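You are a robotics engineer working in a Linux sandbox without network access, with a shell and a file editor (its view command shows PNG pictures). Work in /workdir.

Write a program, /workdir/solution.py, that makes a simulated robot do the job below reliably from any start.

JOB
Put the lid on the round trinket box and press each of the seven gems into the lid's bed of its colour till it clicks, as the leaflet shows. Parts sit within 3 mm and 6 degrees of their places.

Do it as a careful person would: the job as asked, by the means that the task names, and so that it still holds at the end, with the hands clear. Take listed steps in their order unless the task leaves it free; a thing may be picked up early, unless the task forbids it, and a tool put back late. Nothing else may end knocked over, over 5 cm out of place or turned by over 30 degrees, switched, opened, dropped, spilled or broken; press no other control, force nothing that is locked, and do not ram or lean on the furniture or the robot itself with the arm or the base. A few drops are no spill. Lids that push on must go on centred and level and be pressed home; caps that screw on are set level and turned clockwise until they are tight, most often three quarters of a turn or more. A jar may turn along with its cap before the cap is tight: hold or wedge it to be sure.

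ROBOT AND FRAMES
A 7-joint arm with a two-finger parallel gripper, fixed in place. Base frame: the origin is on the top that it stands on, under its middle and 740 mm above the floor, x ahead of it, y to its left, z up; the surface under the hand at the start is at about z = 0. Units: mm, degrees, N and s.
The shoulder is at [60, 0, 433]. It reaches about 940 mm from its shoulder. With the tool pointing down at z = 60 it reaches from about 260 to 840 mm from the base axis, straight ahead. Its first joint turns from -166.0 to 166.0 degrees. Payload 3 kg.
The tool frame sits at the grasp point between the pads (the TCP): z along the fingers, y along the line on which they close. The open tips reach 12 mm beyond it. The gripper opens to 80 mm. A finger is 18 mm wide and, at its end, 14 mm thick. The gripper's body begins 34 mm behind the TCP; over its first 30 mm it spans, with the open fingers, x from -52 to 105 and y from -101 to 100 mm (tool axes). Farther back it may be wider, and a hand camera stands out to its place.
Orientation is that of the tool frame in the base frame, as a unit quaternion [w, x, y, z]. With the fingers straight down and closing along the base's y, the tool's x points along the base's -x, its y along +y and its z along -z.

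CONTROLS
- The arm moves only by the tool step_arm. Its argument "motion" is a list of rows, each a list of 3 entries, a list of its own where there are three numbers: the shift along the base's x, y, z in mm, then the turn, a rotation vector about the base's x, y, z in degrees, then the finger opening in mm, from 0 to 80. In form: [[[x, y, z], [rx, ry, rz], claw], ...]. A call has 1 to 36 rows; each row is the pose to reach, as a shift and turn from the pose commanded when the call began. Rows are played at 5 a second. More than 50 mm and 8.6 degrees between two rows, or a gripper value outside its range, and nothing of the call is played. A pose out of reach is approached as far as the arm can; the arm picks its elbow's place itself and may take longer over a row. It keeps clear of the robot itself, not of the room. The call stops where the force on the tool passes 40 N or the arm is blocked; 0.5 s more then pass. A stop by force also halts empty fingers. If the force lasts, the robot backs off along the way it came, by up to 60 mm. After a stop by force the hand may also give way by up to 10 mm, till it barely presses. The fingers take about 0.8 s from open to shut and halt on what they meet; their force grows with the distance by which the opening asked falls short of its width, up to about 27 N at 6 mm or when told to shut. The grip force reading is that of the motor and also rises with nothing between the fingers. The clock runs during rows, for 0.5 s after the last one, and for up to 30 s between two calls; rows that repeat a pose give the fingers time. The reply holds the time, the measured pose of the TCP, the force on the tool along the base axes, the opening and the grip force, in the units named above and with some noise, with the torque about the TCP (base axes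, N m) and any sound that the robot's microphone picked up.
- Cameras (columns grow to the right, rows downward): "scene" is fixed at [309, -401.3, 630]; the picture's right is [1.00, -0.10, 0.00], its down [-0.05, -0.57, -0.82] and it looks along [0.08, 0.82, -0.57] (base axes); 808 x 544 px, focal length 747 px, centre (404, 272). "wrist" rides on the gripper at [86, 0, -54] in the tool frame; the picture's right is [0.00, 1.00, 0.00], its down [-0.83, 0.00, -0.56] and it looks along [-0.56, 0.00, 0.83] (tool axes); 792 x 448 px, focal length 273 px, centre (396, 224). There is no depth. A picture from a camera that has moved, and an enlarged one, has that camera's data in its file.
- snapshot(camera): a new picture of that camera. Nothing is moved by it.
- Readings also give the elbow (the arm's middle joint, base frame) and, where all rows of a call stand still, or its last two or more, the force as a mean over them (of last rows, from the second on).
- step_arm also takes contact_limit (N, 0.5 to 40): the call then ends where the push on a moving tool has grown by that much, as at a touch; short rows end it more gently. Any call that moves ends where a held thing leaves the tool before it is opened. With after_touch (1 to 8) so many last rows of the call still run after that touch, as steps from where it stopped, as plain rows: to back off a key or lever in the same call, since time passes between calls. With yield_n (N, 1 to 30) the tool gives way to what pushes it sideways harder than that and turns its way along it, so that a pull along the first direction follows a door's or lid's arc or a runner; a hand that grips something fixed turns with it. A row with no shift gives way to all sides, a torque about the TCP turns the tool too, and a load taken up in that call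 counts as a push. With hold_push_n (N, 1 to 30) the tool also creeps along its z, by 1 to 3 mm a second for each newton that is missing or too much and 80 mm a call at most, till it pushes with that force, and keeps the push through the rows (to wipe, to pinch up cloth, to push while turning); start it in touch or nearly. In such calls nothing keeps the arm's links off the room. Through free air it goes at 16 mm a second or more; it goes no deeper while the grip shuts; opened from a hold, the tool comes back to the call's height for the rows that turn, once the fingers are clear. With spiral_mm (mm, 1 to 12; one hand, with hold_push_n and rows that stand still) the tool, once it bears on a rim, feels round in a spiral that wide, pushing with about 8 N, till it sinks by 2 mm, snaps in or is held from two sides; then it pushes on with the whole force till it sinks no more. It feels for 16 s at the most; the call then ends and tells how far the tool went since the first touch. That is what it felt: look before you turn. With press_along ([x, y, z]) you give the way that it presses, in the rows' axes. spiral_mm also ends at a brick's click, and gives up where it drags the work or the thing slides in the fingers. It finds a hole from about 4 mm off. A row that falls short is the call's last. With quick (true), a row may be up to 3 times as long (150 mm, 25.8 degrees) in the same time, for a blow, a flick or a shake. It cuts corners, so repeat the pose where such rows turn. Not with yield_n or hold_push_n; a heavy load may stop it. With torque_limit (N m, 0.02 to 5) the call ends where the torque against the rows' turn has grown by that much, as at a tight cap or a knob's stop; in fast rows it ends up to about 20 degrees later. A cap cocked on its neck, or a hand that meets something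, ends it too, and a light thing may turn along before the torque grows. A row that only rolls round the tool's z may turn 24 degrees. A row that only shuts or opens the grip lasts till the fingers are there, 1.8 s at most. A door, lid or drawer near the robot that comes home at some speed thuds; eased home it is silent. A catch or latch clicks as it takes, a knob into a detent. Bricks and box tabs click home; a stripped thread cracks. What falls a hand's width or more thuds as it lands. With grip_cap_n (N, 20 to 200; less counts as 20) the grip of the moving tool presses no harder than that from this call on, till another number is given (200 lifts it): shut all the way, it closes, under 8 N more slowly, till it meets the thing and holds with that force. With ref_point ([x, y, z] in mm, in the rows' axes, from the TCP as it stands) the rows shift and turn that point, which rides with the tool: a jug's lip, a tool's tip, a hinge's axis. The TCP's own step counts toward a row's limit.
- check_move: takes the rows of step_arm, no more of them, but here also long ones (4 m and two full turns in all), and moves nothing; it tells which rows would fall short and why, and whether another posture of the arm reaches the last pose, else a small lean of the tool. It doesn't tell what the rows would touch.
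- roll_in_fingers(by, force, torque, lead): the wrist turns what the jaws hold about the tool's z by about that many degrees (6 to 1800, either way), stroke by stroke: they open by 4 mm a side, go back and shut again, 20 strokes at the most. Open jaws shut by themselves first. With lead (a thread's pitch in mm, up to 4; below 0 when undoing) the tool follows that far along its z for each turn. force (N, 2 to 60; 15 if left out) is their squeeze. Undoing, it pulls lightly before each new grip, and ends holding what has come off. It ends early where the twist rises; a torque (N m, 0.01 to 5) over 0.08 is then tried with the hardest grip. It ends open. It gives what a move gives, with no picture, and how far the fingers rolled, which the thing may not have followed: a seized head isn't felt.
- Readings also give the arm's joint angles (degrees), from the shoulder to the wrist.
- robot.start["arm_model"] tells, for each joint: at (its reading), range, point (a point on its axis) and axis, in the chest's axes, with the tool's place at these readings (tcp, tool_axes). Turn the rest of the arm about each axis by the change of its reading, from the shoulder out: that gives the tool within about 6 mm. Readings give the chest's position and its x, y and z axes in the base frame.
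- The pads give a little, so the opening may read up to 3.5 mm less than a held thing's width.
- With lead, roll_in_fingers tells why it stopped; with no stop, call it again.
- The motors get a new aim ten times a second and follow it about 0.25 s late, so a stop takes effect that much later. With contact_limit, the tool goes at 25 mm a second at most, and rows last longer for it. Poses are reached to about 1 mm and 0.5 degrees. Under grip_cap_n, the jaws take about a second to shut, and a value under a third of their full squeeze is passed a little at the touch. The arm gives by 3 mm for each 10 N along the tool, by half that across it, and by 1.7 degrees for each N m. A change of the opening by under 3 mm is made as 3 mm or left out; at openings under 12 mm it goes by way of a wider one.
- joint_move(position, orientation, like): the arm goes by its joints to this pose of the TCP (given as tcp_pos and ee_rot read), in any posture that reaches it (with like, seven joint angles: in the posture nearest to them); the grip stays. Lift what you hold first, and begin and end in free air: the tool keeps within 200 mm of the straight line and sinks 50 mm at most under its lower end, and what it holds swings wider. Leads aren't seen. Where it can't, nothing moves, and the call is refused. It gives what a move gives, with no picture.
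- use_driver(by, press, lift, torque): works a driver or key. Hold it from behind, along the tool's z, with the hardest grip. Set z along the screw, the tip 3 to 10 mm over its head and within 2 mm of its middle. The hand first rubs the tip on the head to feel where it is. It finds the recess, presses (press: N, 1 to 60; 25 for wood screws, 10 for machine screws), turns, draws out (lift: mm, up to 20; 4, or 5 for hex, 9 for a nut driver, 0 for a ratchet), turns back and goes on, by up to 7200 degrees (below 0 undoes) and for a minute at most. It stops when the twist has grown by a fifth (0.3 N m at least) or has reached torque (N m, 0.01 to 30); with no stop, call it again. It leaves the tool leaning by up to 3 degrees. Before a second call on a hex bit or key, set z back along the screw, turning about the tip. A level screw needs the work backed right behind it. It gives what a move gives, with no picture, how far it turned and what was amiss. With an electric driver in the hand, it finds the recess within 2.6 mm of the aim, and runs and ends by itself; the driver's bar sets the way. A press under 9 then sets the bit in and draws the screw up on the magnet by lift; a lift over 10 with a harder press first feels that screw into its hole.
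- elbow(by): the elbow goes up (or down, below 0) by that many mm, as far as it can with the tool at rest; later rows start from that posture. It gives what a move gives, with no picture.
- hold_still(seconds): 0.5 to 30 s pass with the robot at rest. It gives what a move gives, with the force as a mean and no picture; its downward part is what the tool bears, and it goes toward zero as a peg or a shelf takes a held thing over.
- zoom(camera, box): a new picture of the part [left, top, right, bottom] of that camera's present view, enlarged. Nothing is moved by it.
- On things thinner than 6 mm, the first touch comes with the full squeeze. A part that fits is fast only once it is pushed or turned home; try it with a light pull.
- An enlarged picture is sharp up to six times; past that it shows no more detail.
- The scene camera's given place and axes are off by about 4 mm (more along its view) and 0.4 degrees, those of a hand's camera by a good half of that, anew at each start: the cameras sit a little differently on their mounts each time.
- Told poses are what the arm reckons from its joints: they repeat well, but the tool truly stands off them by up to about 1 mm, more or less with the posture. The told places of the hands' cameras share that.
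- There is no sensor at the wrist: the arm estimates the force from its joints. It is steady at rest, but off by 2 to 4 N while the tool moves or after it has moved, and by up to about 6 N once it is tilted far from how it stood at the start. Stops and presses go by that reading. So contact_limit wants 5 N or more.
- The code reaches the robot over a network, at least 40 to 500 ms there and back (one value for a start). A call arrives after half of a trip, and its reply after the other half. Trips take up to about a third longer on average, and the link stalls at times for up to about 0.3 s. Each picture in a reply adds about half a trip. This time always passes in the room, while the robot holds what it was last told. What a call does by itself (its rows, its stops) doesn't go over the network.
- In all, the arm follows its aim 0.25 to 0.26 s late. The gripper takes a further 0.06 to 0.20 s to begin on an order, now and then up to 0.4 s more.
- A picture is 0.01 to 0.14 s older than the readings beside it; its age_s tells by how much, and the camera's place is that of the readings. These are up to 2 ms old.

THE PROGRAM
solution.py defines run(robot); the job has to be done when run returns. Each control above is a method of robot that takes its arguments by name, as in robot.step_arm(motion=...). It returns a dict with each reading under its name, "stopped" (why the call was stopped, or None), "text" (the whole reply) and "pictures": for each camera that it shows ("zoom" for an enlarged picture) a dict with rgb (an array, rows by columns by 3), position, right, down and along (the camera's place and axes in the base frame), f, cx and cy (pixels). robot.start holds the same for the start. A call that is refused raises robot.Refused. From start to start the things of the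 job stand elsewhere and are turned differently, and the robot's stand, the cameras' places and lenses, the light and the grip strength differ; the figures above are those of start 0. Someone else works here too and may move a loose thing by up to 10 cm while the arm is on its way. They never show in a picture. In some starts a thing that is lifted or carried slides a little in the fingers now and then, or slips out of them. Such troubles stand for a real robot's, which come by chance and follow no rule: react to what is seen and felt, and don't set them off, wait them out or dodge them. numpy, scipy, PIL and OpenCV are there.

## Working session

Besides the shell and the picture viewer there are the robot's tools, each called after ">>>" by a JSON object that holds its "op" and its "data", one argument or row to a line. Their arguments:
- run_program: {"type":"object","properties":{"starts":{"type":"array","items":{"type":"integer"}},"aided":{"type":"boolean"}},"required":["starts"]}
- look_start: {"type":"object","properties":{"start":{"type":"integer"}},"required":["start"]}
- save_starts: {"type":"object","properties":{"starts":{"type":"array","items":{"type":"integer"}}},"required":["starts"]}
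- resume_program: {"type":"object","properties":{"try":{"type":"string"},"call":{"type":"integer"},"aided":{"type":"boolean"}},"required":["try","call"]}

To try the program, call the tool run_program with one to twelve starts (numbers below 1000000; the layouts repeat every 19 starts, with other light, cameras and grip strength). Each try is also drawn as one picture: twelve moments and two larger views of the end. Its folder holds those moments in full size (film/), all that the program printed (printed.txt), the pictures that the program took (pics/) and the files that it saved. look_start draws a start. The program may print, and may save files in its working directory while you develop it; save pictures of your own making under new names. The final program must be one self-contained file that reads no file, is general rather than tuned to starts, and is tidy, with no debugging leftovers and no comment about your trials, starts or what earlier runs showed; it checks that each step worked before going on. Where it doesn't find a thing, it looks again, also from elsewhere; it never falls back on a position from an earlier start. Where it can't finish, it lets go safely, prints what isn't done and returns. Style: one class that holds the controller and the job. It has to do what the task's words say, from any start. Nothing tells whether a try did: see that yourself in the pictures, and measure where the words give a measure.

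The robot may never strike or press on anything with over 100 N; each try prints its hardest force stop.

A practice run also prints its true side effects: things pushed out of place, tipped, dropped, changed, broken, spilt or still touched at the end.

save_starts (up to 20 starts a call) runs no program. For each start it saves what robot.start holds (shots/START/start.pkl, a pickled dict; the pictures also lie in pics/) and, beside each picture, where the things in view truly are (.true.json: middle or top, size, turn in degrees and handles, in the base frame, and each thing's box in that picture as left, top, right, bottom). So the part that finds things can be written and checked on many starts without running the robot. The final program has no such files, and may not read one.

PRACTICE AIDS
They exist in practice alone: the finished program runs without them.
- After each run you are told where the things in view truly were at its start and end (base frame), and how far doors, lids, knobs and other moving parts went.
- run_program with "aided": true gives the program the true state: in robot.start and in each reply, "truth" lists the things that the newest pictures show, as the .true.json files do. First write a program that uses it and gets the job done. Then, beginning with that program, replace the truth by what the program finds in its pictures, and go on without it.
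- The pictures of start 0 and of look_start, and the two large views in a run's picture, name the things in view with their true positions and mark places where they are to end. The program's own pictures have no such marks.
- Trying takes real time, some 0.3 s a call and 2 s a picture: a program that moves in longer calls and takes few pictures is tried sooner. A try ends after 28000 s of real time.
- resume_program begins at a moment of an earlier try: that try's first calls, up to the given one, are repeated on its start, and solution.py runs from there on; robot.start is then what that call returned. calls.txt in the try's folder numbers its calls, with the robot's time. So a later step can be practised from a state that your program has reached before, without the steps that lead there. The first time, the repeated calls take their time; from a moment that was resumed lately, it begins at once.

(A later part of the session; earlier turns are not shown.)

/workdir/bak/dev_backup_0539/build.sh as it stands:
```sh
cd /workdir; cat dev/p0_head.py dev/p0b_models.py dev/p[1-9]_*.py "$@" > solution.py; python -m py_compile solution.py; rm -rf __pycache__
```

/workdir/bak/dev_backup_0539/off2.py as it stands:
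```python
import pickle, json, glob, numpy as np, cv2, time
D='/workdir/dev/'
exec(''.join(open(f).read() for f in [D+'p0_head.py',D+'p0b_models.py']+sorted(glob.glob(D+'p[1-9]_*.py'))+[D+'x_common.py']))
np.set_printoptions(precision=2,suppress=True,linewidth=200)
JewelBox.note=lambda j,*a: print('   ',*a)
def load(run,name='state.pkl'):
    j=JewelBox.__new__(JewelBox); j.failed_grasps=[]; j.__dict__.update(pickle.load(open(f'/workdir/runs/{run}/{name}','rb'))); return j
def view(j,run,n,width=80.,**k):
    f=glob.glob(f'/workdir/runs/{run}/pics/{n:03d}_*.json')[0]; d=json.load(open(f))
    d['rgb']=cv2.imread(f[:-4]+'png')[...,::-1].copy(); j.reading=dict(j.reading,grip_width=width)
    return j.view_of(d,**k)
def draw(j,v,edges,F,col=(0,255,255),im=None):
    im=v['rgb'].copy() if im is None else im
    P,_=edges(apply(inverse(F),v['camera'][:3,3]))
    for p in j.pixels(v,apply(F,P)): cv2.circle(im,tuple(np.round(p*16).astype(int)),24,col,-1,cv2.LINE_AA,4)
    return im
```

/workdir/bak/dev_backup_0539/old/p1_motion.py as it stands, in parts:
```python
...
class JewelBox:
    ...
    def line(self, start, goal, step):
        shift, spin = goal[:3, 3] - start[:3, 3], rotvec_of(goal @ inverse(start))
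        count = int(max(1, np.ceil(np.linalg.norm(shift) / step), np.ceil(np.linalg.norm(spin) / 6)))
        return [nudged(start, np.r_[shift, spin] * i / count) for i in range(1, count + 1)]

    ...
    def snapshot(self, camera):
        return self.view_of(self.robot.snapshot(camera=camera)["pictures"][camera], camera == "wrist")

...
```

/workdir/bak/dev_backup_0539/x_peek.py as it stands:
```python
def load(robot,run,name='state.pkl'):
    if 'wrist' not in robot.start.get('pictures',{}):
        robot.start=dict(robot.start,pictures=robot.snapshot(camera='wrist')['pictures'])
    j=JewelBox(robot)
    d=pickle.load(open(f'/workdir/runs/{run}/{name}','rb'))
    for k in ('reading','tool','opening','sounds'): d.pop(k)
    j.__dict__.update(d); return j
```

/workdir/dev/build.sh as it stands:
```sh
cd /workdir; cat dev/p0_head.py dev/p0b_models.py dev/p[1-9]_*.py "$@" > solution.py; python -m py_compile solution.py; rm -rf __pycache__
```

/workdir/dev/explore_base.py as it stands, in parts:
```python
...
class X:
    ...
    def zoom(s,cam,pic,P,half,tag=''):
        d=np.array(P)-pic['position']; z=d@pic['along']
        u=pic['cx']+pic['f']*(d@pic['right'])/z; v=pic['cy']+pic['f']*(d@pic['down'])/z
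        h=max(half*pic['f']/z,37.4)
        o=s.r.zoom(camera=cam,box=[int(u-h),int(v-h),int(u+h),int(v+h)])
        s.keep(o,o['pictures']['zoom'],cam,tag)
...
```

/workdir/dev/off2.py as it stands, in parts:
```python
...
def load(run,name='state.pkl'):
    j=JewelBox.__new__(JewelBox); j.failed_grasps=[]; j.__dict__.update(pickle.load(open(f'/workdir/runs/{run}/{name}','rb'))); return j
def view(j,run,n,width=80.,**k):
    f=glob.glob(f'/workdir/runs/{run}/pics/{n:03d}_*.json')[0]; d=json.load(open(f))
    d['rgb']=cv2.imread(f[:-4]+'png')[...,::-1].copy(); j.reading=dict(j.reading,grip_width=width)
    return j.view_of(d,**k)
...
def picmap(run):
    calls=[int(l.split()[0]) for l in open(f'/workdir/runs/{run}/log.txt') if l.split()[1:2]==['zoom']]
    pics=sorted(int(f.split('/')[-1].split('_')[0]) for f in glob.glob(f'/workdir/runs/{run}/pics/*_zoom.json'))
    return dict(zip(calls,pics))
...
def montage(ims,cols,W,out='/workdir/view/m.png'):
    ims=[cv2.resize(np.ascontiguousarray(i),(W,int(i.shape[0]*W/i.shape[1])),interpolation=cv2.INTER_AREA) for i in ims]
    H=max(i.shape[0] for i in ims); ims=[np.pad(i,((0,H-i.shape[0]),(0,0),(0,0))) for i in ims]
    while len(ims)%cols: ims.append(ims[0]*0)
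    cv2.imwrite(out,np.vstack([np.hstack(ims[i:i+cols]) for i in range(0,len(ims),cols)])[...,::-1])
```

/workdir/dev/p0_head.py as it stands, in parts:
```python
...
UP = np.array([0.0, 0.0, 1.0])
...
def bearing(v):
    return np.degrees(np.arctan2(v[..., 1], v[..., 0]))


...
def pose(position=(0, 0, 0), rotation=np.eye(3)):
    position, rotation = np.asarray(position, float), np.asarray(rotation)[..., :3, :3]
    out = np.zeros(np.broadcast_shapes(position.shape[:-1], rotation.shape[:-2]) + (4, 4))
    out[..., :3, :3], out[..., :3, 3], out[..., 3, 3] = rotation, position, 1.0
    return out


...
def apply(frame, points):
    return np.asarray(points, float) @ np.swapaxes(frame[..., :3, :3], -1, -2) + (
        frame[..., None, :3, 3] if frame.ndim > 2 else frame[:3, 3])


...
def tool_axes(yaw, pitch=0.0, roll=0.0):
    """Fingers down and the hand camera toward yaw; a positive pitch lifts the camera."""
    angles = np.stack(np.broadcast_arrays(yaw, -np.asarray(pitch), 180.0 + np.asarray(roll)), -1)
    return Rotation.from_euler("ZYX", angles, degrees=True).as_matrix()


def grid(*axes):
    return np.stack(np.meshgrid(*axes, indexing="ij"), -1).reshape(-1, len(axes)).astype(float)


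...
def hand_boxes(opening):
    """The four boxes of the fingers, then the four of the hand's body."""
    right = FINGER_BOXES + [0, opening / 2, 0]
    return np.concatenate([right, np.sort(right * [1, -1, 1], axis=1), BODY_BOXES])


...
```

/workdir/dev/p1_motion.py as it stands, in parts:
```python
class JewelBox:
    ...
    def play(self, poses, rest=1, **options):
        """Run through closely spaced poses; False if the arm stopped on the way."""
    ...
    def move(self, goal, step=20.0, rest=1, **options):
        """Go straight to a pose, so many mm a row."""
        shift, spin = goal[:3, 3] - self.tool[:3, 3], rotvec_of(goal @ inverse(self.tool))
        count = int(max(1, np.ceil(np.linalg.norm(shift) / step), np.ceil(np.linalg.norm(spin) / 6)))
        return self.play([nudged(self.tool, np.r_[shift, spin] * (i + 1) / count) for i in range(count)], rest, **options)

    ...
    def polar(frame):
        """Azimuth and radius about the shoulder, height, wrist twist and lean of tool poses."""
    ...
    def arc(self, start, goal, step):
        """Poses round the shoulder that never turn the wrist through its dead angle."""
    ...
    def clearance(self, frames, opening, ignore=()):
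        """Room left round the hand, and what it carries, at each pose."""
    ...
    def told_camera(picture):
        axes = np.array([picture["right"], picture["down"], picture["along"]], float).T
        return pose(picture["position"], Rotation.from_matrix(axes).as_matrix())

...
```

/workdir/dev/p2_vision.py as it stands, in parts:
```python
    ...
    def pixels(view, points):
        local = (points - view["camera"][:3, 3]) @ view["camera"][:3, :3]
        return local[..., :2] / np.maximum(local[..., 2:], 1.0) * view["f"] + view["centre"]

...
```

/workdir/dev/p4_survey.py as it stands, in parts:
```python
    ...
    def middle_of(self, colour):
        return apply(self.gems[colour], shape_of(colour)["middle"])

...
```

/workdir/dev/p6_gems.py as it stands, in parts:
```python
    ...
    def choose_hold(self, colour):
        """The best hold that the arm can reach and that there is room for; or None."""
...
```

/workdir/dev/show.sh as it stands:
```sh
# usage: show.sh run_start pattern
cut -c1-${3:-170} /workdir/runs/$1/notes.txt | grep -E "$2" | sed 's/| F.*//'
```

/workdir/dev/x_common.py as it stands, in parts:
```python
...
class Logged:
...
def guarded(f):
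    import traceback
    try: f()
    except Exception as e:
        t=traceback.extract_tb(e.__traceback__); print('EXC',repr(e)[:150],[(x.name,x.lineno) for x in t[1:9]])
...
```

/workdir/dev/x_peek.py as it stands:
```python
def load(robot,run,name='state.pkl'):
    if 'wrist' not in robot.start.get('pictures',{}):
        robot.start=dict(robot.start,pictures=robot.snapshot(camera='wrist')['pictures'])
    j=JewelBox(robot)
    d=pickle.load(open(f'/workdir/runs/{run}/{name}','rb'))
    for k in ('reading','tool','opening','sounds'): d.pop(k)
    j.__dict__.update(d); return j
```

View /workdir/runs/026_start14/film.png

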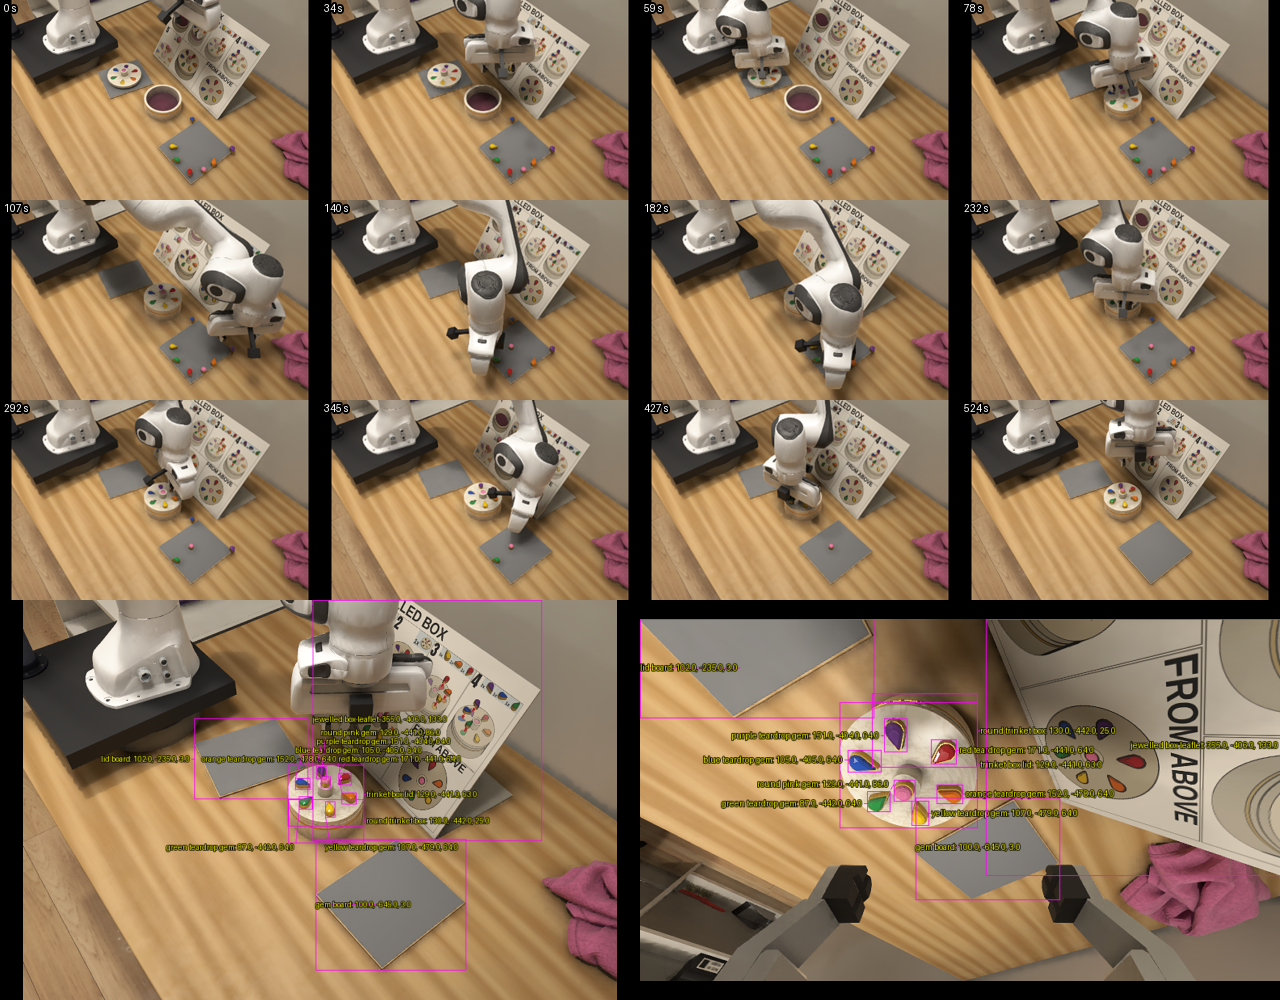

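```bash
cd /workdir; python - <<'E'
import json
for s in (14,):
    d=json.load(open(f'/workdir/shots/{s}/pics/000_scene.true.json'))
    for t in (d if isinstance(d,list) else d.get('things',d)): 
        if 'trinket' in str(t) or 'red' in str(t): print(t)
E
for s in 4 9 13 14; do echo == $s; grep -B2 "passed its limit" runs/026_start$s/log.txt | grep -v TRUTH | cut -c1-250; done
```

```text
{'name': 'round trinket box', 'centre': [130.0, -442.0, 25.0], 'size': [132.0, 132.0, 50.0], 'yaw': -79.0, 'tilt': 0, 'foot_top_z': [0.0, 50.0], 'box': [360, 230, 463, 330]}
{'name': 'trinket box lid', 'centre': [102.0, -235.0, 26.0], 'size': [132.0, 130.0, 39.0], 'yaw': -103.0, 'tilt': 0, 'foot_top_z': [6.0, 45.0], 'box': [261, 171, 353, 240]}
{'name': 'red teardrop gem', 'centre': [29.0, -698.0, 14.0], 'size': [17.0, 27.0, 16.0], 'yaw': -44.0, 'tilt': 0, 'foot_top_z': [6.0, 22.0], 'box': [477, 457, 493, 484]}
== 4
203 409.8 step_arm {'motion': (3, [-5.0, -4.0, -19.0], [-0.0, -0.0, 0.0], 33.8)} -> [-36.0, -516.1, 34.9] pol [-101, 525, -88, -12, 16] q [-73, 50, -17, 129, 26, -9, 34] w 34.1 F [-0.3, -0.7, 2.7]   
204 412.1 step_arm {'motion': (8, [-5.0, -4.0, -20.0], [0.0, 0.0, 0.0], 33.8), 'contact_limit': 7} -> [-40.3, -520.2, 15.3] pol [-101, 530, -88, -12, 16] q [-74, 54, -16, 126, 26, -10, 35] w 34.1 F [1.8, -0.3, 2.5]   
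205 413.1 step_arm {'motion': (3, [0.0, 0.0, 0.0], [0.0, -0.0, 0.0], 0.0)} -> [-40.3, -520.1, 15.2] pol [-101, 530, -88, -12, 16] q [-74, 54, -16, 126, 26, -10, 35] w 23.6 F [-0.1, 1.1, 3.6] stopped in row 1: the force on the tool passed its limit at
== 9
167 373.1 step_arm {'motion': (3, [0.0, 0.0, 0.0], [0.0, 0.0, -0.0], 0.0)} -> [-112.4, -478.7, 15.7] pol [-110, 509, -25, -15, 0] q [-122, 50, 12, 131, 10, -14, -35] w 21.2 F [1.8, 1.3, 3.3]   
168 374.5 step_arm {'motion': (5, [0.0, 0.0, 25.0], [-0.0, -0.0, -0.0], 0.0)} -> [-112.0, -478.3, 22.0] pol [-110, 508, -25, -15, 0] q [-122, 48, 12, 132, 10, -14, -35] w 17.0 F [1.0, 1.9, 3.8] stopped in row 3: the force on the tool passed its limit
== 13
217 467.7 step_arm {'motion': (8, [0.0, 0.0, 0.0], [-0.0, -0.0, -0.0], 0.0), 'hold_push_n': 20} -> [170.6, -317.6, 84.8] pol [-71, 336, 56, 0, 0] q [-70, 25, -3, 161, -9, -6, -93] w 0.0 F [-0.1, 2.6, 0.2] stopped in row 3: the force on the tool passe
== 14
32 71.7 step_arm {'motion': (15, [1.0, 0.0, -20.0], [0.0, -0.0, -0.0], 0.0), 'contact_limit': 7} -> [130.4, -440.5, 79.8] pol [-81, 446, 106, -1, 0] q [-99, 33, 11, 140, -41, 9, -120] w 27.7 F [-0.1, 1.1, -3.1] stopped in row 11: the force on the too
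33 73.3 step_arm {'motion': (8, [0.0, 0.0, 0.0], [0.0, -0.0, 0.0], 0.0), 'hold_push_n': 22} -> [129.8, -441.6, 76.7] pol [-81, 447, 106, -1, 0] q [-99, 34, 10, 140, -41, 9, -120] w 27.7 F [0.2, -0.1, -1.5] stopped in row 4: the force on the tool pass
```

```bash
cd /workdir; for s in 0 1 11; do echo "=== $s"; sh dev/show.sh 026_start$s "==|STOP|missed|stroke|lid at|locate_lid|is_home" 150 | awk '!/is_home/ || /None/' | cut -c1-135; done; grep "TRUTH trinket" runs/026_start1/log.txt runs/026_start11/log.txt
```

```text
=== 0
[42 #22] locate_lid None 0.82 [208.8 198.5  23.5] [207.3 196.7  23.8] 0.1 
[42 #22] lid at [207.3 196.7  23.8] [ 0.   0.1 50.1] 
[82 #44] locate_lid None 0.89 [363.2 349.2  60.5] [364.  350.   60.5] 0.2 
[82 #44] lid at [364.  350.   60.5] [-0.1  0.1 45.5] 
[174 #92] == yellow [526.6 525.6  14.1] tilt 0 low 6.6 cost 0 room 6.6 width 16.5 sink 0.0 slant 0 roll 0 seats True 
[205 #108] == orange [554.4 481.6  14.2] tilt 0 low 6.7 cost 0 room 6.7 width 16.5 sink 0.0 slant 0 roll 0 seats True 
[236 #124] == red [374.3 475.6   9.6] tilt 19 low 0.7 cost 291 room 0.4 width 18.9 sink 0.0 slant 15 roll 0 seats False 
[248 #129] missed [-1.  -2.7 13.4] 
[260 #136] == red [374.5 475.6   9.5] tilt 19 low 0.6 cost 359 room 0.7 width 18.8 sink 0.0 slant 15 roll 0 seats False 
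[275 #141] missed [-1.4 -4.  13.3] 
[288 #148] == red [374.3 475.7   9.5] tilt 19 low 0.6 cost 431 room 0.4 width 18.8 sink 0.0 slant 15 roll 0 seats False 
[303 #153] missed [-0.9 -3.4 13.5] 
[315 #160] == red [374.6 475.6   9.4] tilt 19 low 0.5 cost 498 room 0.7 width 18.9 sink 0.0 slant 15 roll 0 seats False 
[330 #165] missed [-1.1 -3.  13.7] 
[343 #172] == red [374.4 475.5   9.6] tilt 19 low 0.7 cost 569 room 0.6 width 18.9 sink 0.0 slant 15 roll 0 seats False 
[357 #177] missed [-1.5 -2.9 13.2] 
[371 #185] == red [374.5 475.6   9.7] tilt 19 low 0.8 cost 639 room 0.7 width 18.9 sink 0.0 slant 15 roll 0 seats False 
[385 #190] missed [-0.8 -2.3 13.2] 
[398 #197] == red [374.5 475.7   9.6] tilt 19 low 0.7 cost 709 room 0.6 width 18.8 sink 0.0 slant 15 roll 0 seats False 
[412 #202] missed [-1.5 -3.7 13.6] 
[425 #209] == red [374.4 475.6   9.6] tilt 19 low 0.7 cost 779 room 0.6 width 18.9 sink 0.0 slant 15 roll 0 seats False 
[439 #214] missed [ 0.2 -2.6 13.3] 
[452 #221] == red [374.3 475.7   9.6] tilt 19 low 0.7 cost 851 room 0.5 width 18.8 sink 0.0 slant 15 roll 0 seats False 
[466 #226] missed [-0.3 -3.9 13.5] 
[479 #233] == red [374.5 475.5   9.5] tilt 19 low 0.6 cost 918 room 0.7 width 18.9 sink 0.0 slant 15 roll 0 seats False 
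[493 #238] missed [-2.2 -2.9 13.5] 
[509 #247] == red [374.4 475.7   9.5] tilt 19 low 0.6 cost 990 room 0.6 width 18.9 sink 0.0 slant 15 roll 0 seats False 
[523 #252] missed [-1.8 -3.  13.2] 
[536 #259] == red [374.5 475.7   9.6] tilt 19 low 0.7 cost 1059 room 0.6 width 18.9 sink 0.0 slant 15 roll 0 seats False 
[550 #264] missed [-0.3 -3.5 13.2] 
[563 #271] == red [374.3 475.6   9.6] tilt 19 low 0.7 cost 1130 room 0.5 width 18.9 sink 0.0 slant 15 roll 0 seats False 
[577 #276] missed [-1.8 -3.  13.1] 
[590 #283] == red [374.4 475.6   9.4] tilt 19 low 0.4 cost 1200 room 0.6 width 18.9 sink 0.0 slant 15 roll 0 seats False 
[604 #288] missed [-1.3 -2.9 13.7] 
[618 #296] == red [374.4 475.7   9.6] tilt 19 low 0.7 cost 1270 room 0.5 width 18.9 sink 0.0 slant 15 roll 0 seats False 
[633 #301] missed [-1.2 -3.2 13.4] 
[646 #308] == red [374.4 475.7   9.7] tilt 19 low 0.8 cost 1340 room 0.6 width 18.8 sink 0.0 slant 15 roll 0 seats False 
[660 #313] missed [-2.2 -3.  13.4] 
[673 #320] == red [374.4 475.6   9.4] tilt 19 low 0.5 cost 1410 room 0.6 width 18.9 sink 0.0 slant 15 roll 0 seats False 
[687 #325] missed [-1.  -2.7 13.6] 
[700 #332] == red [374.4 475.7   9.6] tilt 19 low 0.7 cost 1480 room 0.5 width 18.9 sink 0.0 slant 15 roll 0 seats False 
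[714 #337] missed [-1.3 -3.3 13.6] 
[727 #344] == red [374.4 475.6   9.6] tilt 19 low 0.7 cost 1549 room 0.6 width 18.9 sink 0.0 slant 15 roll 0 seats False 
[741 #349] missed [-2.3 -3.1 13.3] 
[755 #357] == red [374.4 475.5   9.3] tilt 19 low 0.4 cost 1619 room 0.6 width 18.9 sink 0.0 slant 15 roll 0 seats False 
[769 #362] missed [-1.6 -3.  13.6] 
[782 #369] == purple [386.9 526.3   8. ] tilt 0 low 0.5 cost 281 room 1.4 width 22.0 sink 0.0 slant 7 roll 7 seats False 
[817 #385] == purple [531.7 239.7   8.3] tilt 0 low 0.8 cost 0 room 6.8 width 16.5 sink 0.0 slant 0 roll 0 seats True 
[845 #400] == blue [541.6 416.7  14.1] tilt 0 low 6.6 cost 8 room 6.6 width 16.5 sink 0.0 slant 0 roll 0 seats True 
[873 #416] == green [439.2 454.8  14.1] tilt 0 low 6.6 cost 11 room 6.6 width 16.5 sink 0.0 slant 0 roll 0 seats True 
[903 #432] == pink [467.3 610.6   9.3] tilt 90 low 0.8 cost 201 room 5.8 width 16.5 sink 0.0 slant 10 roll 0 seats False 
[941 #449] == pink [532.8 239.3   8. ] tilt 0 low 0.5 cost 0 room 6.5 width 16.5 sink 0.0 slant 0 roll 0 seats True 
[977 #469] locate_lid None 0.75 [362.9 349.8  60.5] [362.8 349.7  60.4] 0.0 
[977 #469] lid at [362.8 349.7  60.4] [-0.   0.  44.7] 
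[986 #475] == red [374.4 475.7   9.5] tilt 19 low 0.6 cost 1690 room 0.6 width 18.9 sink 0.0 slant 15 roll 0 seats False 
[1000 #480] missed [-1.8 -3.2 13.7] 
[1013 #487] == red [374.8 475.2   9.1] tilt 10 low 0.7 cost 1757 room 0.6 width 18.0 sink 0.0 slant 15 roll 0 seats False 
[1026 #492] missed [-1.5 -3.7 14.1] 
[1039 #499] == red [375.  475.1   8.9] tilt 11 low 0.5 cost 1828 room 0.4 width 18.0 sink 0.0 slant 15 roll 0 seats False 
[1053 #504] missed [-1.6 -3.1 14. ] 
[1065 #511] == red [374.8 475.    9. ] tilt 11 low 0.6 cost 1898 room 0.5 width 18.0 sink 0.0 slant 15 roll 0 seats False 
[1079 #516] missed [-1.4 -3.4 13.9] 
[1092 #523] == red [374.9 475.1   9.1] tilt 10 low 0.7 cost 1967 room 0.6 width 18.0 sink 0.0 slant 15 roll 0 seats False 
[1106 #528] missed [-1.2 -3.3 13.8] 
[1120 #536] == red [375.  475.    9.1] tilt 10 low 0.7 cost 2037 room 0.6 width 18.0 sink 0.0 slant 15 roll 0 seats False 
[1134 #541] missed [-1.  -2.5 13.8] 
[1147 #548] == red [374.9 475.2   8.8] tilt 11 low 0.4 None 
[1151 #549] stroke 6 [385. 446.  23.] [-8. 30.  0.] [ 21. -10.   8.] 
[1162 #551] stroke down [ 0.3  0.2 -0.2] 
[1177 #559] == red [365.9 490.7   8. ] tilt 0 low 0.5 cost 280 room 1.4 width 21.6 sink 0.0 slant 7 roll 7 seats False 
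[1213 #576] == red [530.7 238.    8.1] tilt 0 low 0.6 cost 0 room 6.6 width 16.5 sink 0.0 slant 0 roll 0 seats True 
[1238 #589] STOP [330. 384.  75.] ['stopped in row 8: it sank and bears again, or is held from two sides; the commanded pose is now the
[1250 #596] locate_lid None 0.71 [363.  350.1  60.5] [362.7 350.4  60.5] 0.1 
[1250 #596] lid at [362.7 350.4  60.5] [-0.1 -0.  45.1] 
=== 1
[35 #18] locate_lid None 0.84 [ 207.8 -248.9   23.5] [ 208.3 -244.8   24. ] 0.1 
[35 #18] lid at [ 208.3 -244.8   24. ] [ -0.1  -0.1 -72.1] 
[71 #39] locate_lid None 0.89 [ 189.9 -454.9   60.5] [ 189.7 -455.3   60.7] 0.2 
[71 #39] lid at [ 189.7 -455.3   60.7] [ -0.2   0.1 -83.3] 
[162 #87] == yellow [ 238.6 -688.4   14.3] tilt 0 low 6.8 cost 0 room 6.8 width 16.5 sink 0.0 slant 0 roll 0 seats True 
[192 #102] == orange [ 199.2 -594.8   14.1] tilt 0 low 6.6 cost 24 room 3.0 width 16.5 sink 0.0 slant 7 roll 7 seats True 
[213 #114] STOP [ 219. -493.   74.] ['stopped in row 8: it sank and bears again, or is held from two sides; the commanded pose is now t
[217 #117] == red [ 135.4 -715.6   14. ] tilt 0 low 6.5 cost 3 room 6.5 width 16.5 sink 0.0 slant 0 roll 0 seats True 
[242 #132] == purple [ 136.7 -606.2   14.1] tilt 0 low 6.6 cost 30 room 2.4 width 16.5 sink 0.0 slant 7 roll 7 seats True 
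[269 #147] == blue [ 310.  -589.9    7. ] tilt 90 low 0.5 cost 388 room 2.0 width 25.5 sink 0.0 slant 0 roll 0 seats False 
[302 #163] == blue [ -13.6 -513.4    7.3] tilt 90 low 0.8 cost 184 room 2.0 width 24.8 sink 1.4 slant 20 roll 0 seats False 
[335 #179] == blue [  -9.  -514.8    8.1] tilt 0 low 0.6 cost 0 room 6.6 width 16.5 sink 0.0 slant 0 roll 0 seats True 
[347 #186] STOP [ 116. -456.  107.] ['stopped in row 10: the held thing left the tool; the commanded pose is now the measured one'] 
[361 #194] locate_lid None 0.76 [ 190.3 -456.    60.7] [ 190.1 -455.8   60.6] 0.4 
[393 #210] == blue [  69.5 -485.5    7. ] tilt 90 low 0.5 cost 261 room 3.9 width 15.5 sink 0.0 slant 15 roll 0 seats False 
[426 #226] == blue [ -14.5 -518.     7.3] tilt 90 low 0.8 cost 184 room 2.0 width 24.8 sink 1.4 slant 20 roll 0 seats False 
[461 #243] == blue [ -13.5 -515.8    7.9] tilt 0 low 0.4 cost 2 room 6.4 width 16.5 sink 0.0 slant 0 roll 0 seats True 
[487 #258] == green [ 199.6 -642.3   14.2] tilt 0 low 6.7 cost 0 room 6.7 width 16.5 sink 0.0 slant 0 roll 0 seats True 
[513 #273] == pink [ 254.7 -740.9    8.9] tilt 90 low 0.4 cost 277 room 2.8 width 16.5 sink 0.0 slant 20 roll 2 seats False 
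[530 #280] STOP [ -10. -515.   43.] ['stopped in row 21: the held thing left the tool; the commanded pose is now the measured one'] 
[566 #300] == pink [ -39.7 -547.1    8.4] tilt 180 low 0.3 cost 282 room 3.8 width 16.5 sink 0.0 slant 20 roll 0 seats False 
[604 #317] == pink [ -15.2 -511.4    9.2] tilt 90 low 0.7 cost 164 room 3.3 width 16.5 sink 0.0 slant 11 roll 5 seats False 
[639 #334] == pink [ -11.1 -514.2    8.3] tilt 0 low 0.8 cost 0 room 6.8 width 16.5 sink 0.0 slant 0 roll 0 seats True 
[675 #354] locate_lid None 0.76 [ 189.3 -455.5   60.6] [ 189.  -455.7   60.6] 0.4 
[675 #354] lid at [ 189.  -455.7   60.6] [ -0.4  -0.1 -82.8] 
=== 11
[40 #20] locate_lid None 0.82 [142.2 283.1  23.5] [142.6 284.6  24.1] 0.1 
[40 #20] lid at [142.6 284.6  24.1] [ 0.  -0.1 34.2] 
[84 #43] locate_lid None 0.88 [294.  421.   60.5] [294.5 421.5  61. ] 0.1 
[84 #43] lid at [294.5 421.5  61. ] [-0.1 -0.  39.9] 
[179 #92] == yellow [410.1 509.2  14.1] tilt 0 low 6.6 cost 5 room 6.6 width 16.5 sink 0.0 slant 0 roll 0 seats True 
[214 #109] == orange [413.8 693.3   8.2] tilt 0 low 0.7 cost 117 room 2.7 width 16.5 sink 0.0 slant 20 roll 0 seats False 
[246 #125] == orange [480.2 325.2   8.3] tilt 0 low 0.8 cost 0 room 6.8 width 16.5 sink 0.0 slant 0 roll 0 seats True 
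[278 #141] == red [482.7 622.7  12.1] tilt 23 low 0.5 cost 145 room 2.2 width 16.5 sink 0.0 slant 12 roll 8 seats False 
[315 #158] == red [481.8 325.9   8.1] tilt 0 low 0.6 cost 4 room 6.6 width 16.5 sink 0.0 slant 0 roll 0 seats True 
[341 #173] == purple [545.8 539.6   7.4] tilt 90 low 0.9 cost 289 room 2.7 width 15.5 sink 0.0 slant 8 roll 7 seats False 
[373 #189] == purple [482.6 324.8   7.2] tilt 90 low 0.7 cost 182 room 1.9 width 24.8 sink 1.4 slant 20 roll 0 seats False 
[406 #205] == purple [482.4 324.1   8. ] tilt 0 low 0.5 cost 0 room 6.5 width 16.5 sink 0.0 slant 0 roll 0 seats True 
[432 #220] == blue [290.4 569.5   7.8] tilt 0 low 0.3 cost 77 room 1.8 width 16.5 sink 0.0 slant 0 roll 0 seats True 
[455 #232] STOP [277. 377.  75.] ['stopped in row 8: it sank and bears again, or is held from two sides; the commanded pose is now the 
[458 #234] == green [415.9 572.1  14.2] tilt 0 low 6.7 cost 0 room 6.7 width 16.5 sink 0.0 slant 0 roll 0 seats True 
[507 #261] == pink [480.7 545.   14.3] tilt 0 low 6.8 cost 0 room 6.8 width 16.5 sink 0.0 slant 0 roll 0 seats True 
[547 #283] locate_lid None 0.74 [295.  421.5  60.9] [294.9 421.   61.1] 0.3 
[547 #283] lid at [294.9 421.   61.1] [-0.  -0.3 39.4] 
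runs/026_start1/log.txt:   TRUTH trinket box lid [208.0, -245.0, 26.0] -72.0 0
runs/026_start1/log.txt:   TRUTH trinket box lid [208.0, -245.0, 30.0] -72.0 0
runs/026_start1/log.txt:   TRUTH trinket box lid [203.0, -305.0, 84.0] -71.0 0
runs/026_start1/log.txt:   TRUTH trinket box lid [178.0, -488.0, 83.0] -88.0 0
runs/026_start1/log.txt:   TRUTH trinket box lid [190.0, -456.0, 76.0] -88.0 0
runs/026_start1/log.txt:   TRUTH trinket box lid [190.0, -455.0, 63.0] -84.0 0
runs/026_start1/log.txt:   TRUTH trinket box lid [190.0, -455.0, 63.0] -83.0 0
runs/026_start1/log.txt:   TRUTH trinket box lid [190.0, -456.0, 63.0] -83.0 0
runs/026_start1/log.txt:   TRUTH trinket box lid [190.0, -455.0, 63.0] -83.0 0
runs/026_start1/log.txt:   TRUTH trinket box lid [190.0, -456.0, 63.0] -83.0 1
runs/026_start1/log.txt:   TRUTH trinket box lid [191.0, -456.0, 63.0] -83.0 0
runs/026_start1/log.txt:   TRUTH trinket box lid [190.0, -456.0, 63.0] -83.0 0
runs/026_start1/log.txt:   TRUTH trinket box lid [190.0, -455.0, 63.0] -83.0 0
runs/026_start1/log.txt:   TRUTH trinket box lid [189.0, -456.0, 63.0] -83.0 0
runs/026_start1/log.txt:   TRUTH trinket box lid [190.0, -456.0, 63.0] -83.0 0
runs/026_start1/log.txt:   TRUTH trinket box lid [189.0, -456.0, 63.0] -83.0 0
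runs/026_start1/log.txt:   TRUTH trinket box lid [190.0, -456.0, 63.0] -83.0 0
runs/026_start11/log.txt:   TRUTH trinket box lid [142.0, 284.0, 26.0] 34.0 0
runs/026_start11/log.txt:   TRUTH trinket box lid [143.0, 284.0, 30.0] 34.0 0
runs/026_start11/log.txt:   TRUTH trinket box lid [186.0, 323.0, 84.0] 33.0 0
runs/026_start11/log.txt:   TRUTH trinket box lid [279.0, 389.0, 83.0] 43.0 0
runs/026_start11/log.txt:   TRUTH trinket box lid [293.0, 421.0, 76.0] 44.0 1
runs/026_start11/log.txt:   TRUTH trinket box lid [293.0, 421.0, 63.0] 41.0 0
runs/026_start11/log.txt:   TRUTH trinket box lid [294.0, 421.0, 63.0] 41.0 0
runs/026_start11/log.txt:   TRUTH trinket box lid [294.0, 421.0, 63.0] 40.0 0
runs/026_start11/log.txt:   TRUTH trinket box lid [294.0, 421.0, 63.0] 39.0 0
runs/026_start11/log.txt:   TRUTH trinket box lid [295.0, 421.0, 63.0] 39.0 0
runs/026_start11/log.txt:   TRUTH trinket box lid [294.0, 421.0, 63.0] 39.0 0
runs/026_start11/log.txt:   TRUTH trinket box lid [295.0, 421.0, 63.0] 39.0 0
runs/026_start11/log.txt:   TRUTH trinket box lid [294.0, 421.0, 63.0] 39.0 0
```

```bash
cd /workdir; grep -E "^(125|126|127|128|129|139|140) " runs/026_start0/log.txt | cut -c1-260; ls runs/026_start0/film; cat > dev/t15.py <<'E'
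exec(open('/workdir/dev/off2.py').read())
run='026_start0'
j=load(run,'state_red.pkl')
print({c:j.middle_of(c).round() for c in j.gems}, j.leaflet[:3,3], bearing(j.leaflet[:3,0]))
ch=j.choose_hold('red'); g=j.gems['red']@ch['grasp']; print(j.info, j.polar(g), g[:3,3])
for name in ('box','lid','leaflet','purple','green'):
    print(name, j.clearance(g[None],ch['width']+9,['red',name]))
ims=[cv2.imread(f)[...,::-1] for f in sorted(glob.glob(f'/workdir/runs/{run}/film/*.png'))[5:9]]
m=picmap(run); ims.append(view(j,run,m[126])['rgb'])
montage(ims,3,640)
E
python dev/t15.py
```

```text
125 241.8 step_arm {'motion': (21, [-4.0, 48.0, 10.0], [1.0, -12.0, 136.0], np.float64(27.87469034432183))} -> [371.5, 445.5, 109.3] pol [55, 544, 96, 10, -4] q [33, 36, 16, 129, -38, 8, -114] w 28.3 F [-1.3, -1.7, 0.3]   
126 244.8 step_arm {'motion': (12, [-3.0, 20.0, -55.0], [-0.0, -13.0, 53.0], np.float64(27.87469034432183))} -> [367.8, 464.2, 54.6] pol [56, 557, 149, 14, -5] q [37, 47, 10, 120, -64, 0, -144] w 28.3 F [-3.3, -1.8, 0.0]   
127 zoom
128 246.2 step_arm {'motion': (3, [3.0, 5.0, -19.0], [0.0, 0.0, 0.0], np.float64(27.87469034432183))} -> [370.8, 469.7, 35.5] pol [57, 563, 149, 14, -5] q [38, 51, 8, 116, -64, 0, -143] w 28.3 F [-1.4, -0.2, 0.3]   
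129 247.6 step_arm {'motion': (8, [2.0, 4.0, -19.0], [0.0, 0.0, 0.0], np.float64(27.87469034432183)), 'contact_limit': 7} -> [371.4, 471.4, 29.8] pol [57, 565, 149, 14, -5] q [39, 52, 8, 116, -64, -1, -143] w 28.3 F [-3.4, -1.6, -1.2] stopped in row 4: the for
139 zoom
140 273.6 step_arm {'motion': (3, [2.0, 4.0, -19.0], [-0.0, -0.0, 1.0], np.float64(27.846602417789708))} -> [371.3, 468.8, 35.7] pol [56, 563, 150, 14, -5] q [34, 51, 12, 116, -69, 2, -141] w 27.9 F [-1.0, -1.0, 1.1]   
00_0s.png
01_47s.png
02_88s.png
03_139s.png
04_205s.png
05_288s.png
06_405s.png
07_577s.png
08_795s.png
09_932s.png
10_1092s.png
11_1261s.png
{'red': array([374., 476.,  10.])} [207.66 426.46   0.  ] 38.0432579846453
cost 1690 room 0.6 width 18.9 sink 0.0 slant 15 roll 0 seats False [ 56.65 568.07  16.28 148.35  14.1   -5.13] [372.32 474.51  16.28]
box [0.57]
lid [0.57]
leaflet [1.02]
purple [0.57]
green [0.57]Traceback (most recent call last):
  File "/workdir/dev/t15.py", line 9, in <module>
    m=picmap(run); ims.append(view(j,run,m[126])['rgb'])
                                         ~^^^^^
KeyError: 126
```

View /workdir/view/m.png

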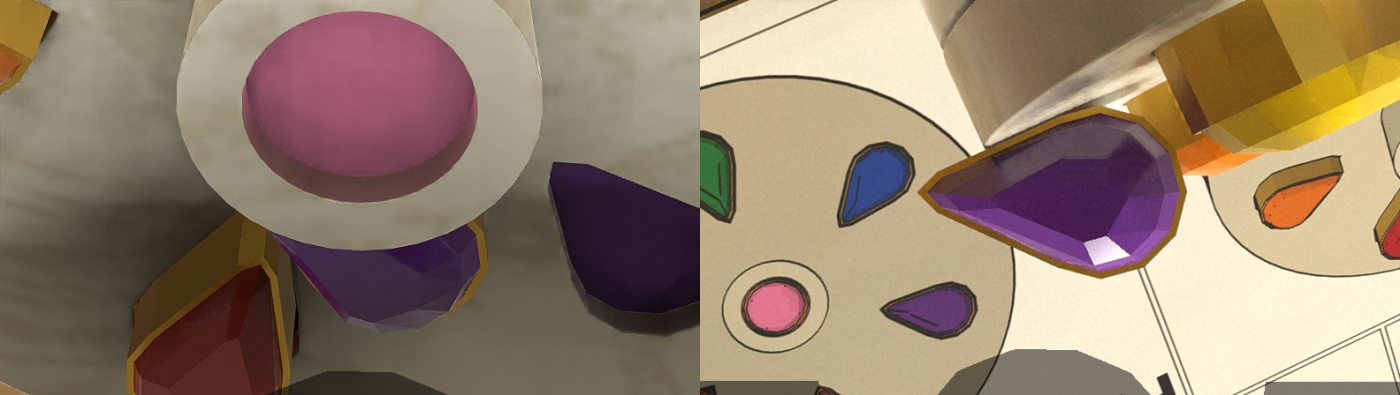

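```bash
cd /workdir; sed -i 's/m\[126\]/m[127]/' dev/t15.py; python dev/t15.py >/dev/null
```

```text
(no output)
```

View /workdir/view/m.png

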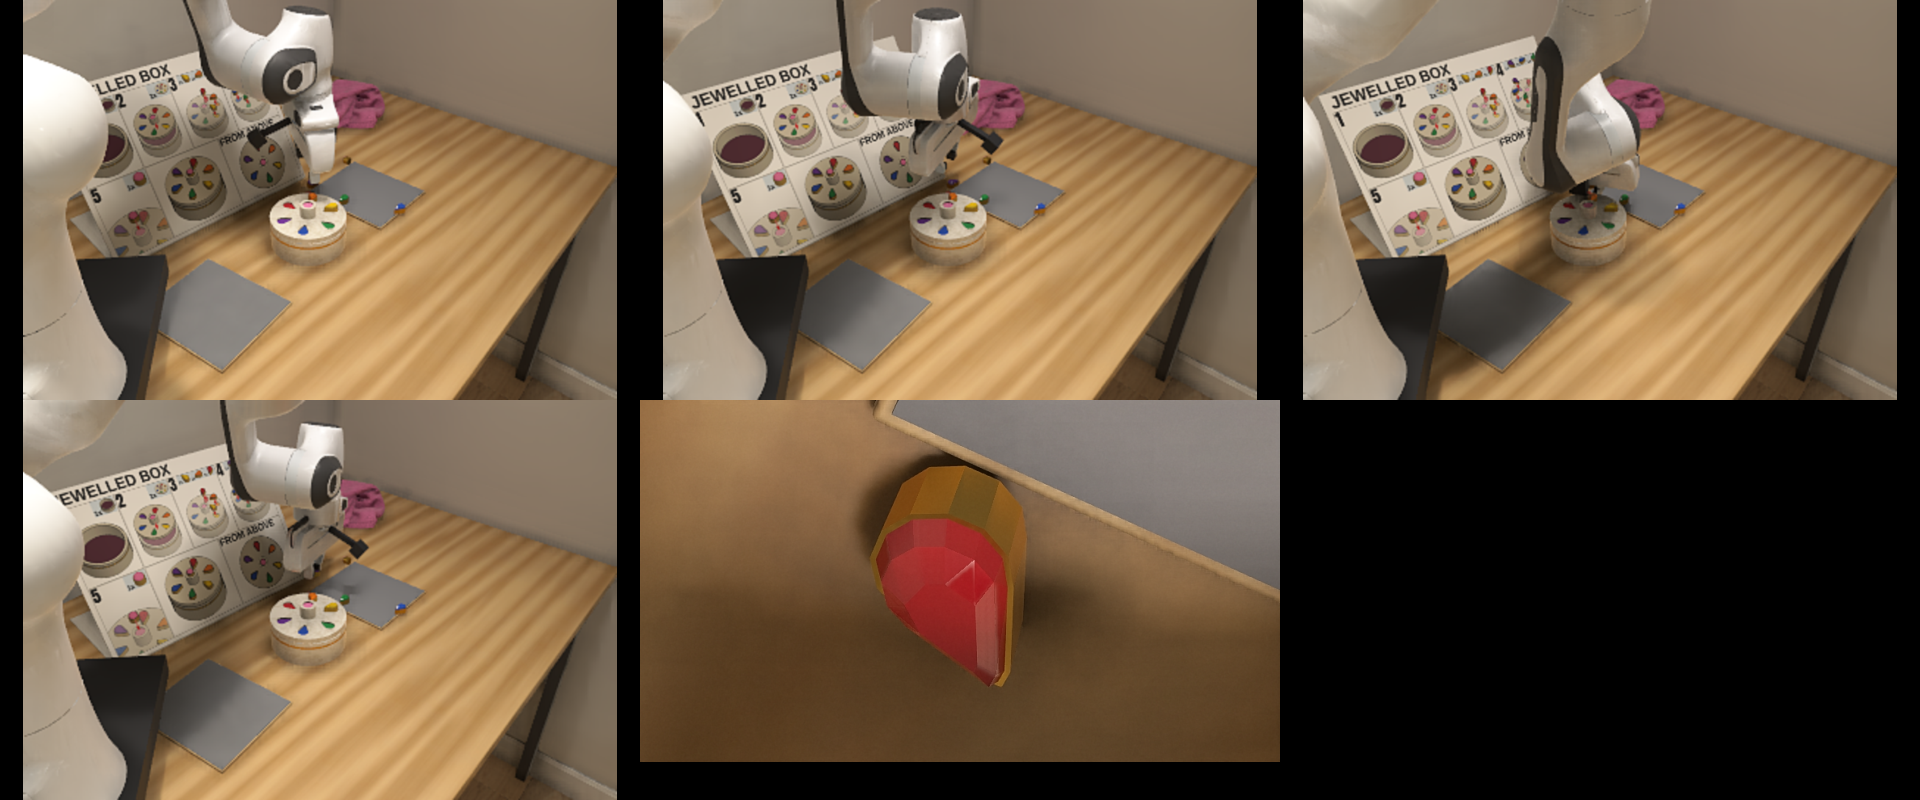

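```bash
cd /workdir; cat > dev/x_t.py <<'E'
def run(robot):
    j=load(robot,'026_start0','state_red.pkl'); j.robot=Logged(robot,9000); j.opening=27.87
    def go():
        for i in range(8):
            j.move(j.tool@pose(2.4*UP),3.0,3)
            r=j.reading
            print(j.tool[:3,3].round(1),r.get('mean force'),r['ft_torque'],np.round(r['joint angles']),r['stopped'])
            if i in(2,4): j.robot.snapshot(camera='wrist')
            if np.linalg.norm(r.get('mean force'))>20: break
        j.robot.zoom(camera='scene',box=[250,120,550,340])
    guarded(go)
E
sh dev/build.sh dev/x_common.py dev/x_peek.py dev/x_t.py
```

```text
(no output)
```

>>> {"op": "resume_program", "data": {
  "try": "026_start0",
  "call": 128
}}

```text
start 0: the program ran to its end; ended at 257 s after 11 calls; force stops 0; side effects: jewel lid is still touched; picture: runs/027_start0/film.png
truly, at the start (base frame, mm): round trinket box middle [364.0, 350.0, 25.0], turned 45.0 degrees; trinket box lid middle [208.0, 197.0, 26.0], turned 50.0 degrees; red teardrop gem middle [375.0, 476.0, 9.0], turned 2.0 degrees; orange teardrop gem middle [554.0, 481.0, 14.0], turned 164.0 degrees; yellow teardrop gem middle [527.0, 528.0, 14.0], turned 165.0 degrees; green teardrop gem middle [440.0, 456.0, 14.0], turned 138.0 degrees; blue teardrop gem middle [543.0, 419.0, 14.0], turned -180.0 degrees; purple teardrop gem middle [386.0, 528.0, 8.0], turned 45.0 degrees; round pink gem middle [468.0, 612.0, 9.0], turned 42.0 degrees; gem board middle [491.0, 492.0, 3.0], turned 45.0 degrees
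truly, at the end (base frame, mm): round trinket box middle [364.0, 351.0, 25.0], turned 45.0 degrees; trinket box lid middle [364.0, 351.0, 62.0], turned 46.0 degrees; red teardrop gem middle [375.0, 476.0, 9.0], turned 2.0 degrees; orange teardrop gem middle [373.0, 394.0, 64.0], turned 45.0 degrees; yellow teardrop gem middle [406.0, 362.0, 64.0], turned 46.0 degrees; green teardrop gem middle [440.0, 456.0, 14.0], turned 138.0 degrees; blue teardrop gem middle [543.0, 419.0, 14.0], turned -180.0 degrees; purple teardrop gem middle [386.0, 528.0, 8.0], turned 45.0 degrees; gem board middle [491.0, 492.0, 3.0], turned 45.0 degrees; jewelled box leaflet middle [149.0, 505.0, 133.0], turned 38.0 degrees; lid board middle [208.0, 197.0, 3.0], turned 50.0 degrees; pink t-shirt middle [494.0, 865.0, 26.0], its own corners (two of the hem, then the upper outer ends) [[486.0, 883.0, 1.0], [470.0, 818.0, 1.0], [460.0, 777.0, 5.0], [499.0, 964.0, 1.0]], the middle of its top edge [413.0, 783.0, 1.0], 24% lying open
[370.7 470.7  33.6] [-2.12, -0.98, -2.89] [0.24, -0.14, -0.18] [  39.   51.    8.  116.  -64.   -1. -143.] None
[371.2 470.7  30.9] [-2.66, -1.46, -2.52] [0.09, -0.09, -0.07] [  39.   51.    8.  116.  -64.   -1. -143.] None
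[371.1 471.7  29.7] [-0.86, -2.15, 0.63] [0.03, -0.07, -0.19] [  38.   52.    8.  116.  -64.   -0. -143.] None
[370.9 471.3  29. ] [-3.43, -4.51, 7.41] [-0.36, -0.02, -0.13] [  38.   52.    9.  115.  -64.    1. -144.] None
[371.  471.2  28.6] [-4.83, -7.43, 12.99] [-0.58, 0.02, -0.11] [  38.   52.    9.  115.  -63.    1. -144.] None
[371.4 471.2  28.3] [-4.51, -6.63, 15.38] [-0.71, 0.14, -0.14] [  37.   52.   10.  115.  -63.    2. -145.] None
[371.3 471.   27.8] [-4.63, -9.65, 20.8] [-0.96, 0.24, -0.12] [  37.   52.   10.  115.  -63.    3. -145.] None
```

```bash
cd /workdir; cat > dev/x_t.py <<'E'
def run(robot):
    j=JewelBox(robot)
    sc=j.told_camera(robot.start['pictures']['scene']); P=np.array([430,150,230.])
    b=bearing(sc[:3,3]-P)
    for yaw in (b+180,b+90+360,b+360-0):
        T=pose(P,tool_axes(yaw))
        j.play(j.arc(j.tool,T,40),3)
        v={'camera':sc,'f':robot.start['pictures']['scene']['f'],'centre':np.array([404,272.])}
        c=j.pixels(v,P+UP*90); box=[int(x) for x in (c[0]-190,max(0,c[1]-128),c[0]+190,max(0,c[1]-128)+256)]
        z=robot.zoom(camera='scene',box=box)['pictures']['zoom']
        im=np.ascontiguousarray(z['rgb']); v={'camera':j.told_camera(z),'f':z['f'],'centre':np.array([z['cx'],z['cy']])}
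        for bx in hand_boxes(80)[4:]:
            C=grid(*bx.T); p=j.pixels(v,apply(j.tool,C)).round().astype(int)
            for a in range(8):
                for k in (1,2,4):
                    if a<a^k: cv2.line(im,tuple(p[a].tolist()),tuple(p[a^k].tolist()),(0,255,0),1)
        cv2.imwrite(f'hand{int(yaw-b)}.png',im[...,::-1]); print(j.polar(j.tool).round())
E
sh dev/build.sh dev/x_common.py dev/x_t.py
```

```text
(no output)
```

>>> {"op": "run_program", "data": {
  "starts": [0],
  "aided": true
}}

```text
start 0: the program ran to its end; ended at 19 s after 7 calls; force stops 0; side effects: none; picture: runs/028_start0/film.png
truly, at the start (base frame, mm): round trinket box middle [364.0, 350.0, 25.0], turned 45.0 degrees; trinket box lid middle [208.0, 197.0, 26.0], turned 50.0 degrees; red teardrop gem middle [375.0, 476.0, 9.0], turned 2.0 degrees; orange teardrop gem middle [554.0, 481.0, 14.0], turned 164.0 degrees; yellow teardrop gem middle [527.0, 528.0, 14.0], turned 165.0 degrees; green teardrop gem middle [440.0, 456.0, 14.0], turned 138.0 degrees; blue teardrop gem middle [543.0, 419.0, 14.0], turned -180.0 degrees; purple teardrop gem middle [386.0, 528.0, 8.0], turned 45.0 degrees; round pink gem middle [468.0, 612.0, 9.0], turned 42.0 degrees; gem board middle [491.0, 492.0, 3.0], turned 45.0 degrees
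truly, at the end (base frame, mm): round trinket box middle [364.0, 350.0, 25.0], turned 45.0 degrees; trinket box lid middle [208.0, 197.0, 26.0], turned 50.0 degrees; red teardrop gem middle [375.0, 476.0, 9.0], turned 2.0 degrees; orange teardrop gem middle [554.0, 481.0, 14.0], turned 164.0 degrees; yellow teardrop gem middle [527.0, 528.0, 14.0], turned 165.0 degrees; green teardrop gem middle [440.0, 456.0, 14.0], turned 138.0 degrees; blue teardrop gem middle [543.0, 419.0, 14.0], turned -180.0 degrees; purple teardrop gem middle [386.0, 528.0, 8.0], turned 45.0 degrees; round pink gem middle [468.0, 612.0, 9.0], turned 42.0 degrees; lid board middle [208.0, 197.0, 3.0], turned 50.0 degrees; gem board middle [491.0, 492.0, 3.0], turned 45.0 degrees
[  22.  399.  230. -169.   -0.   -0.]
[ 22. 400. 230. 101.   0.  -0.]
[ 22. 399. 230.  10.   0.   0.]
```

```bash
cd /workdir; python - <<'E'
exec(open('/workdir/dev/off2.py').read())
montage([cv2.imread(f)[...,::-1] for f in sorted(glob.glob('runs/028_start0/hand*.png'))],3,660)
E
```

```text
(no output)
```

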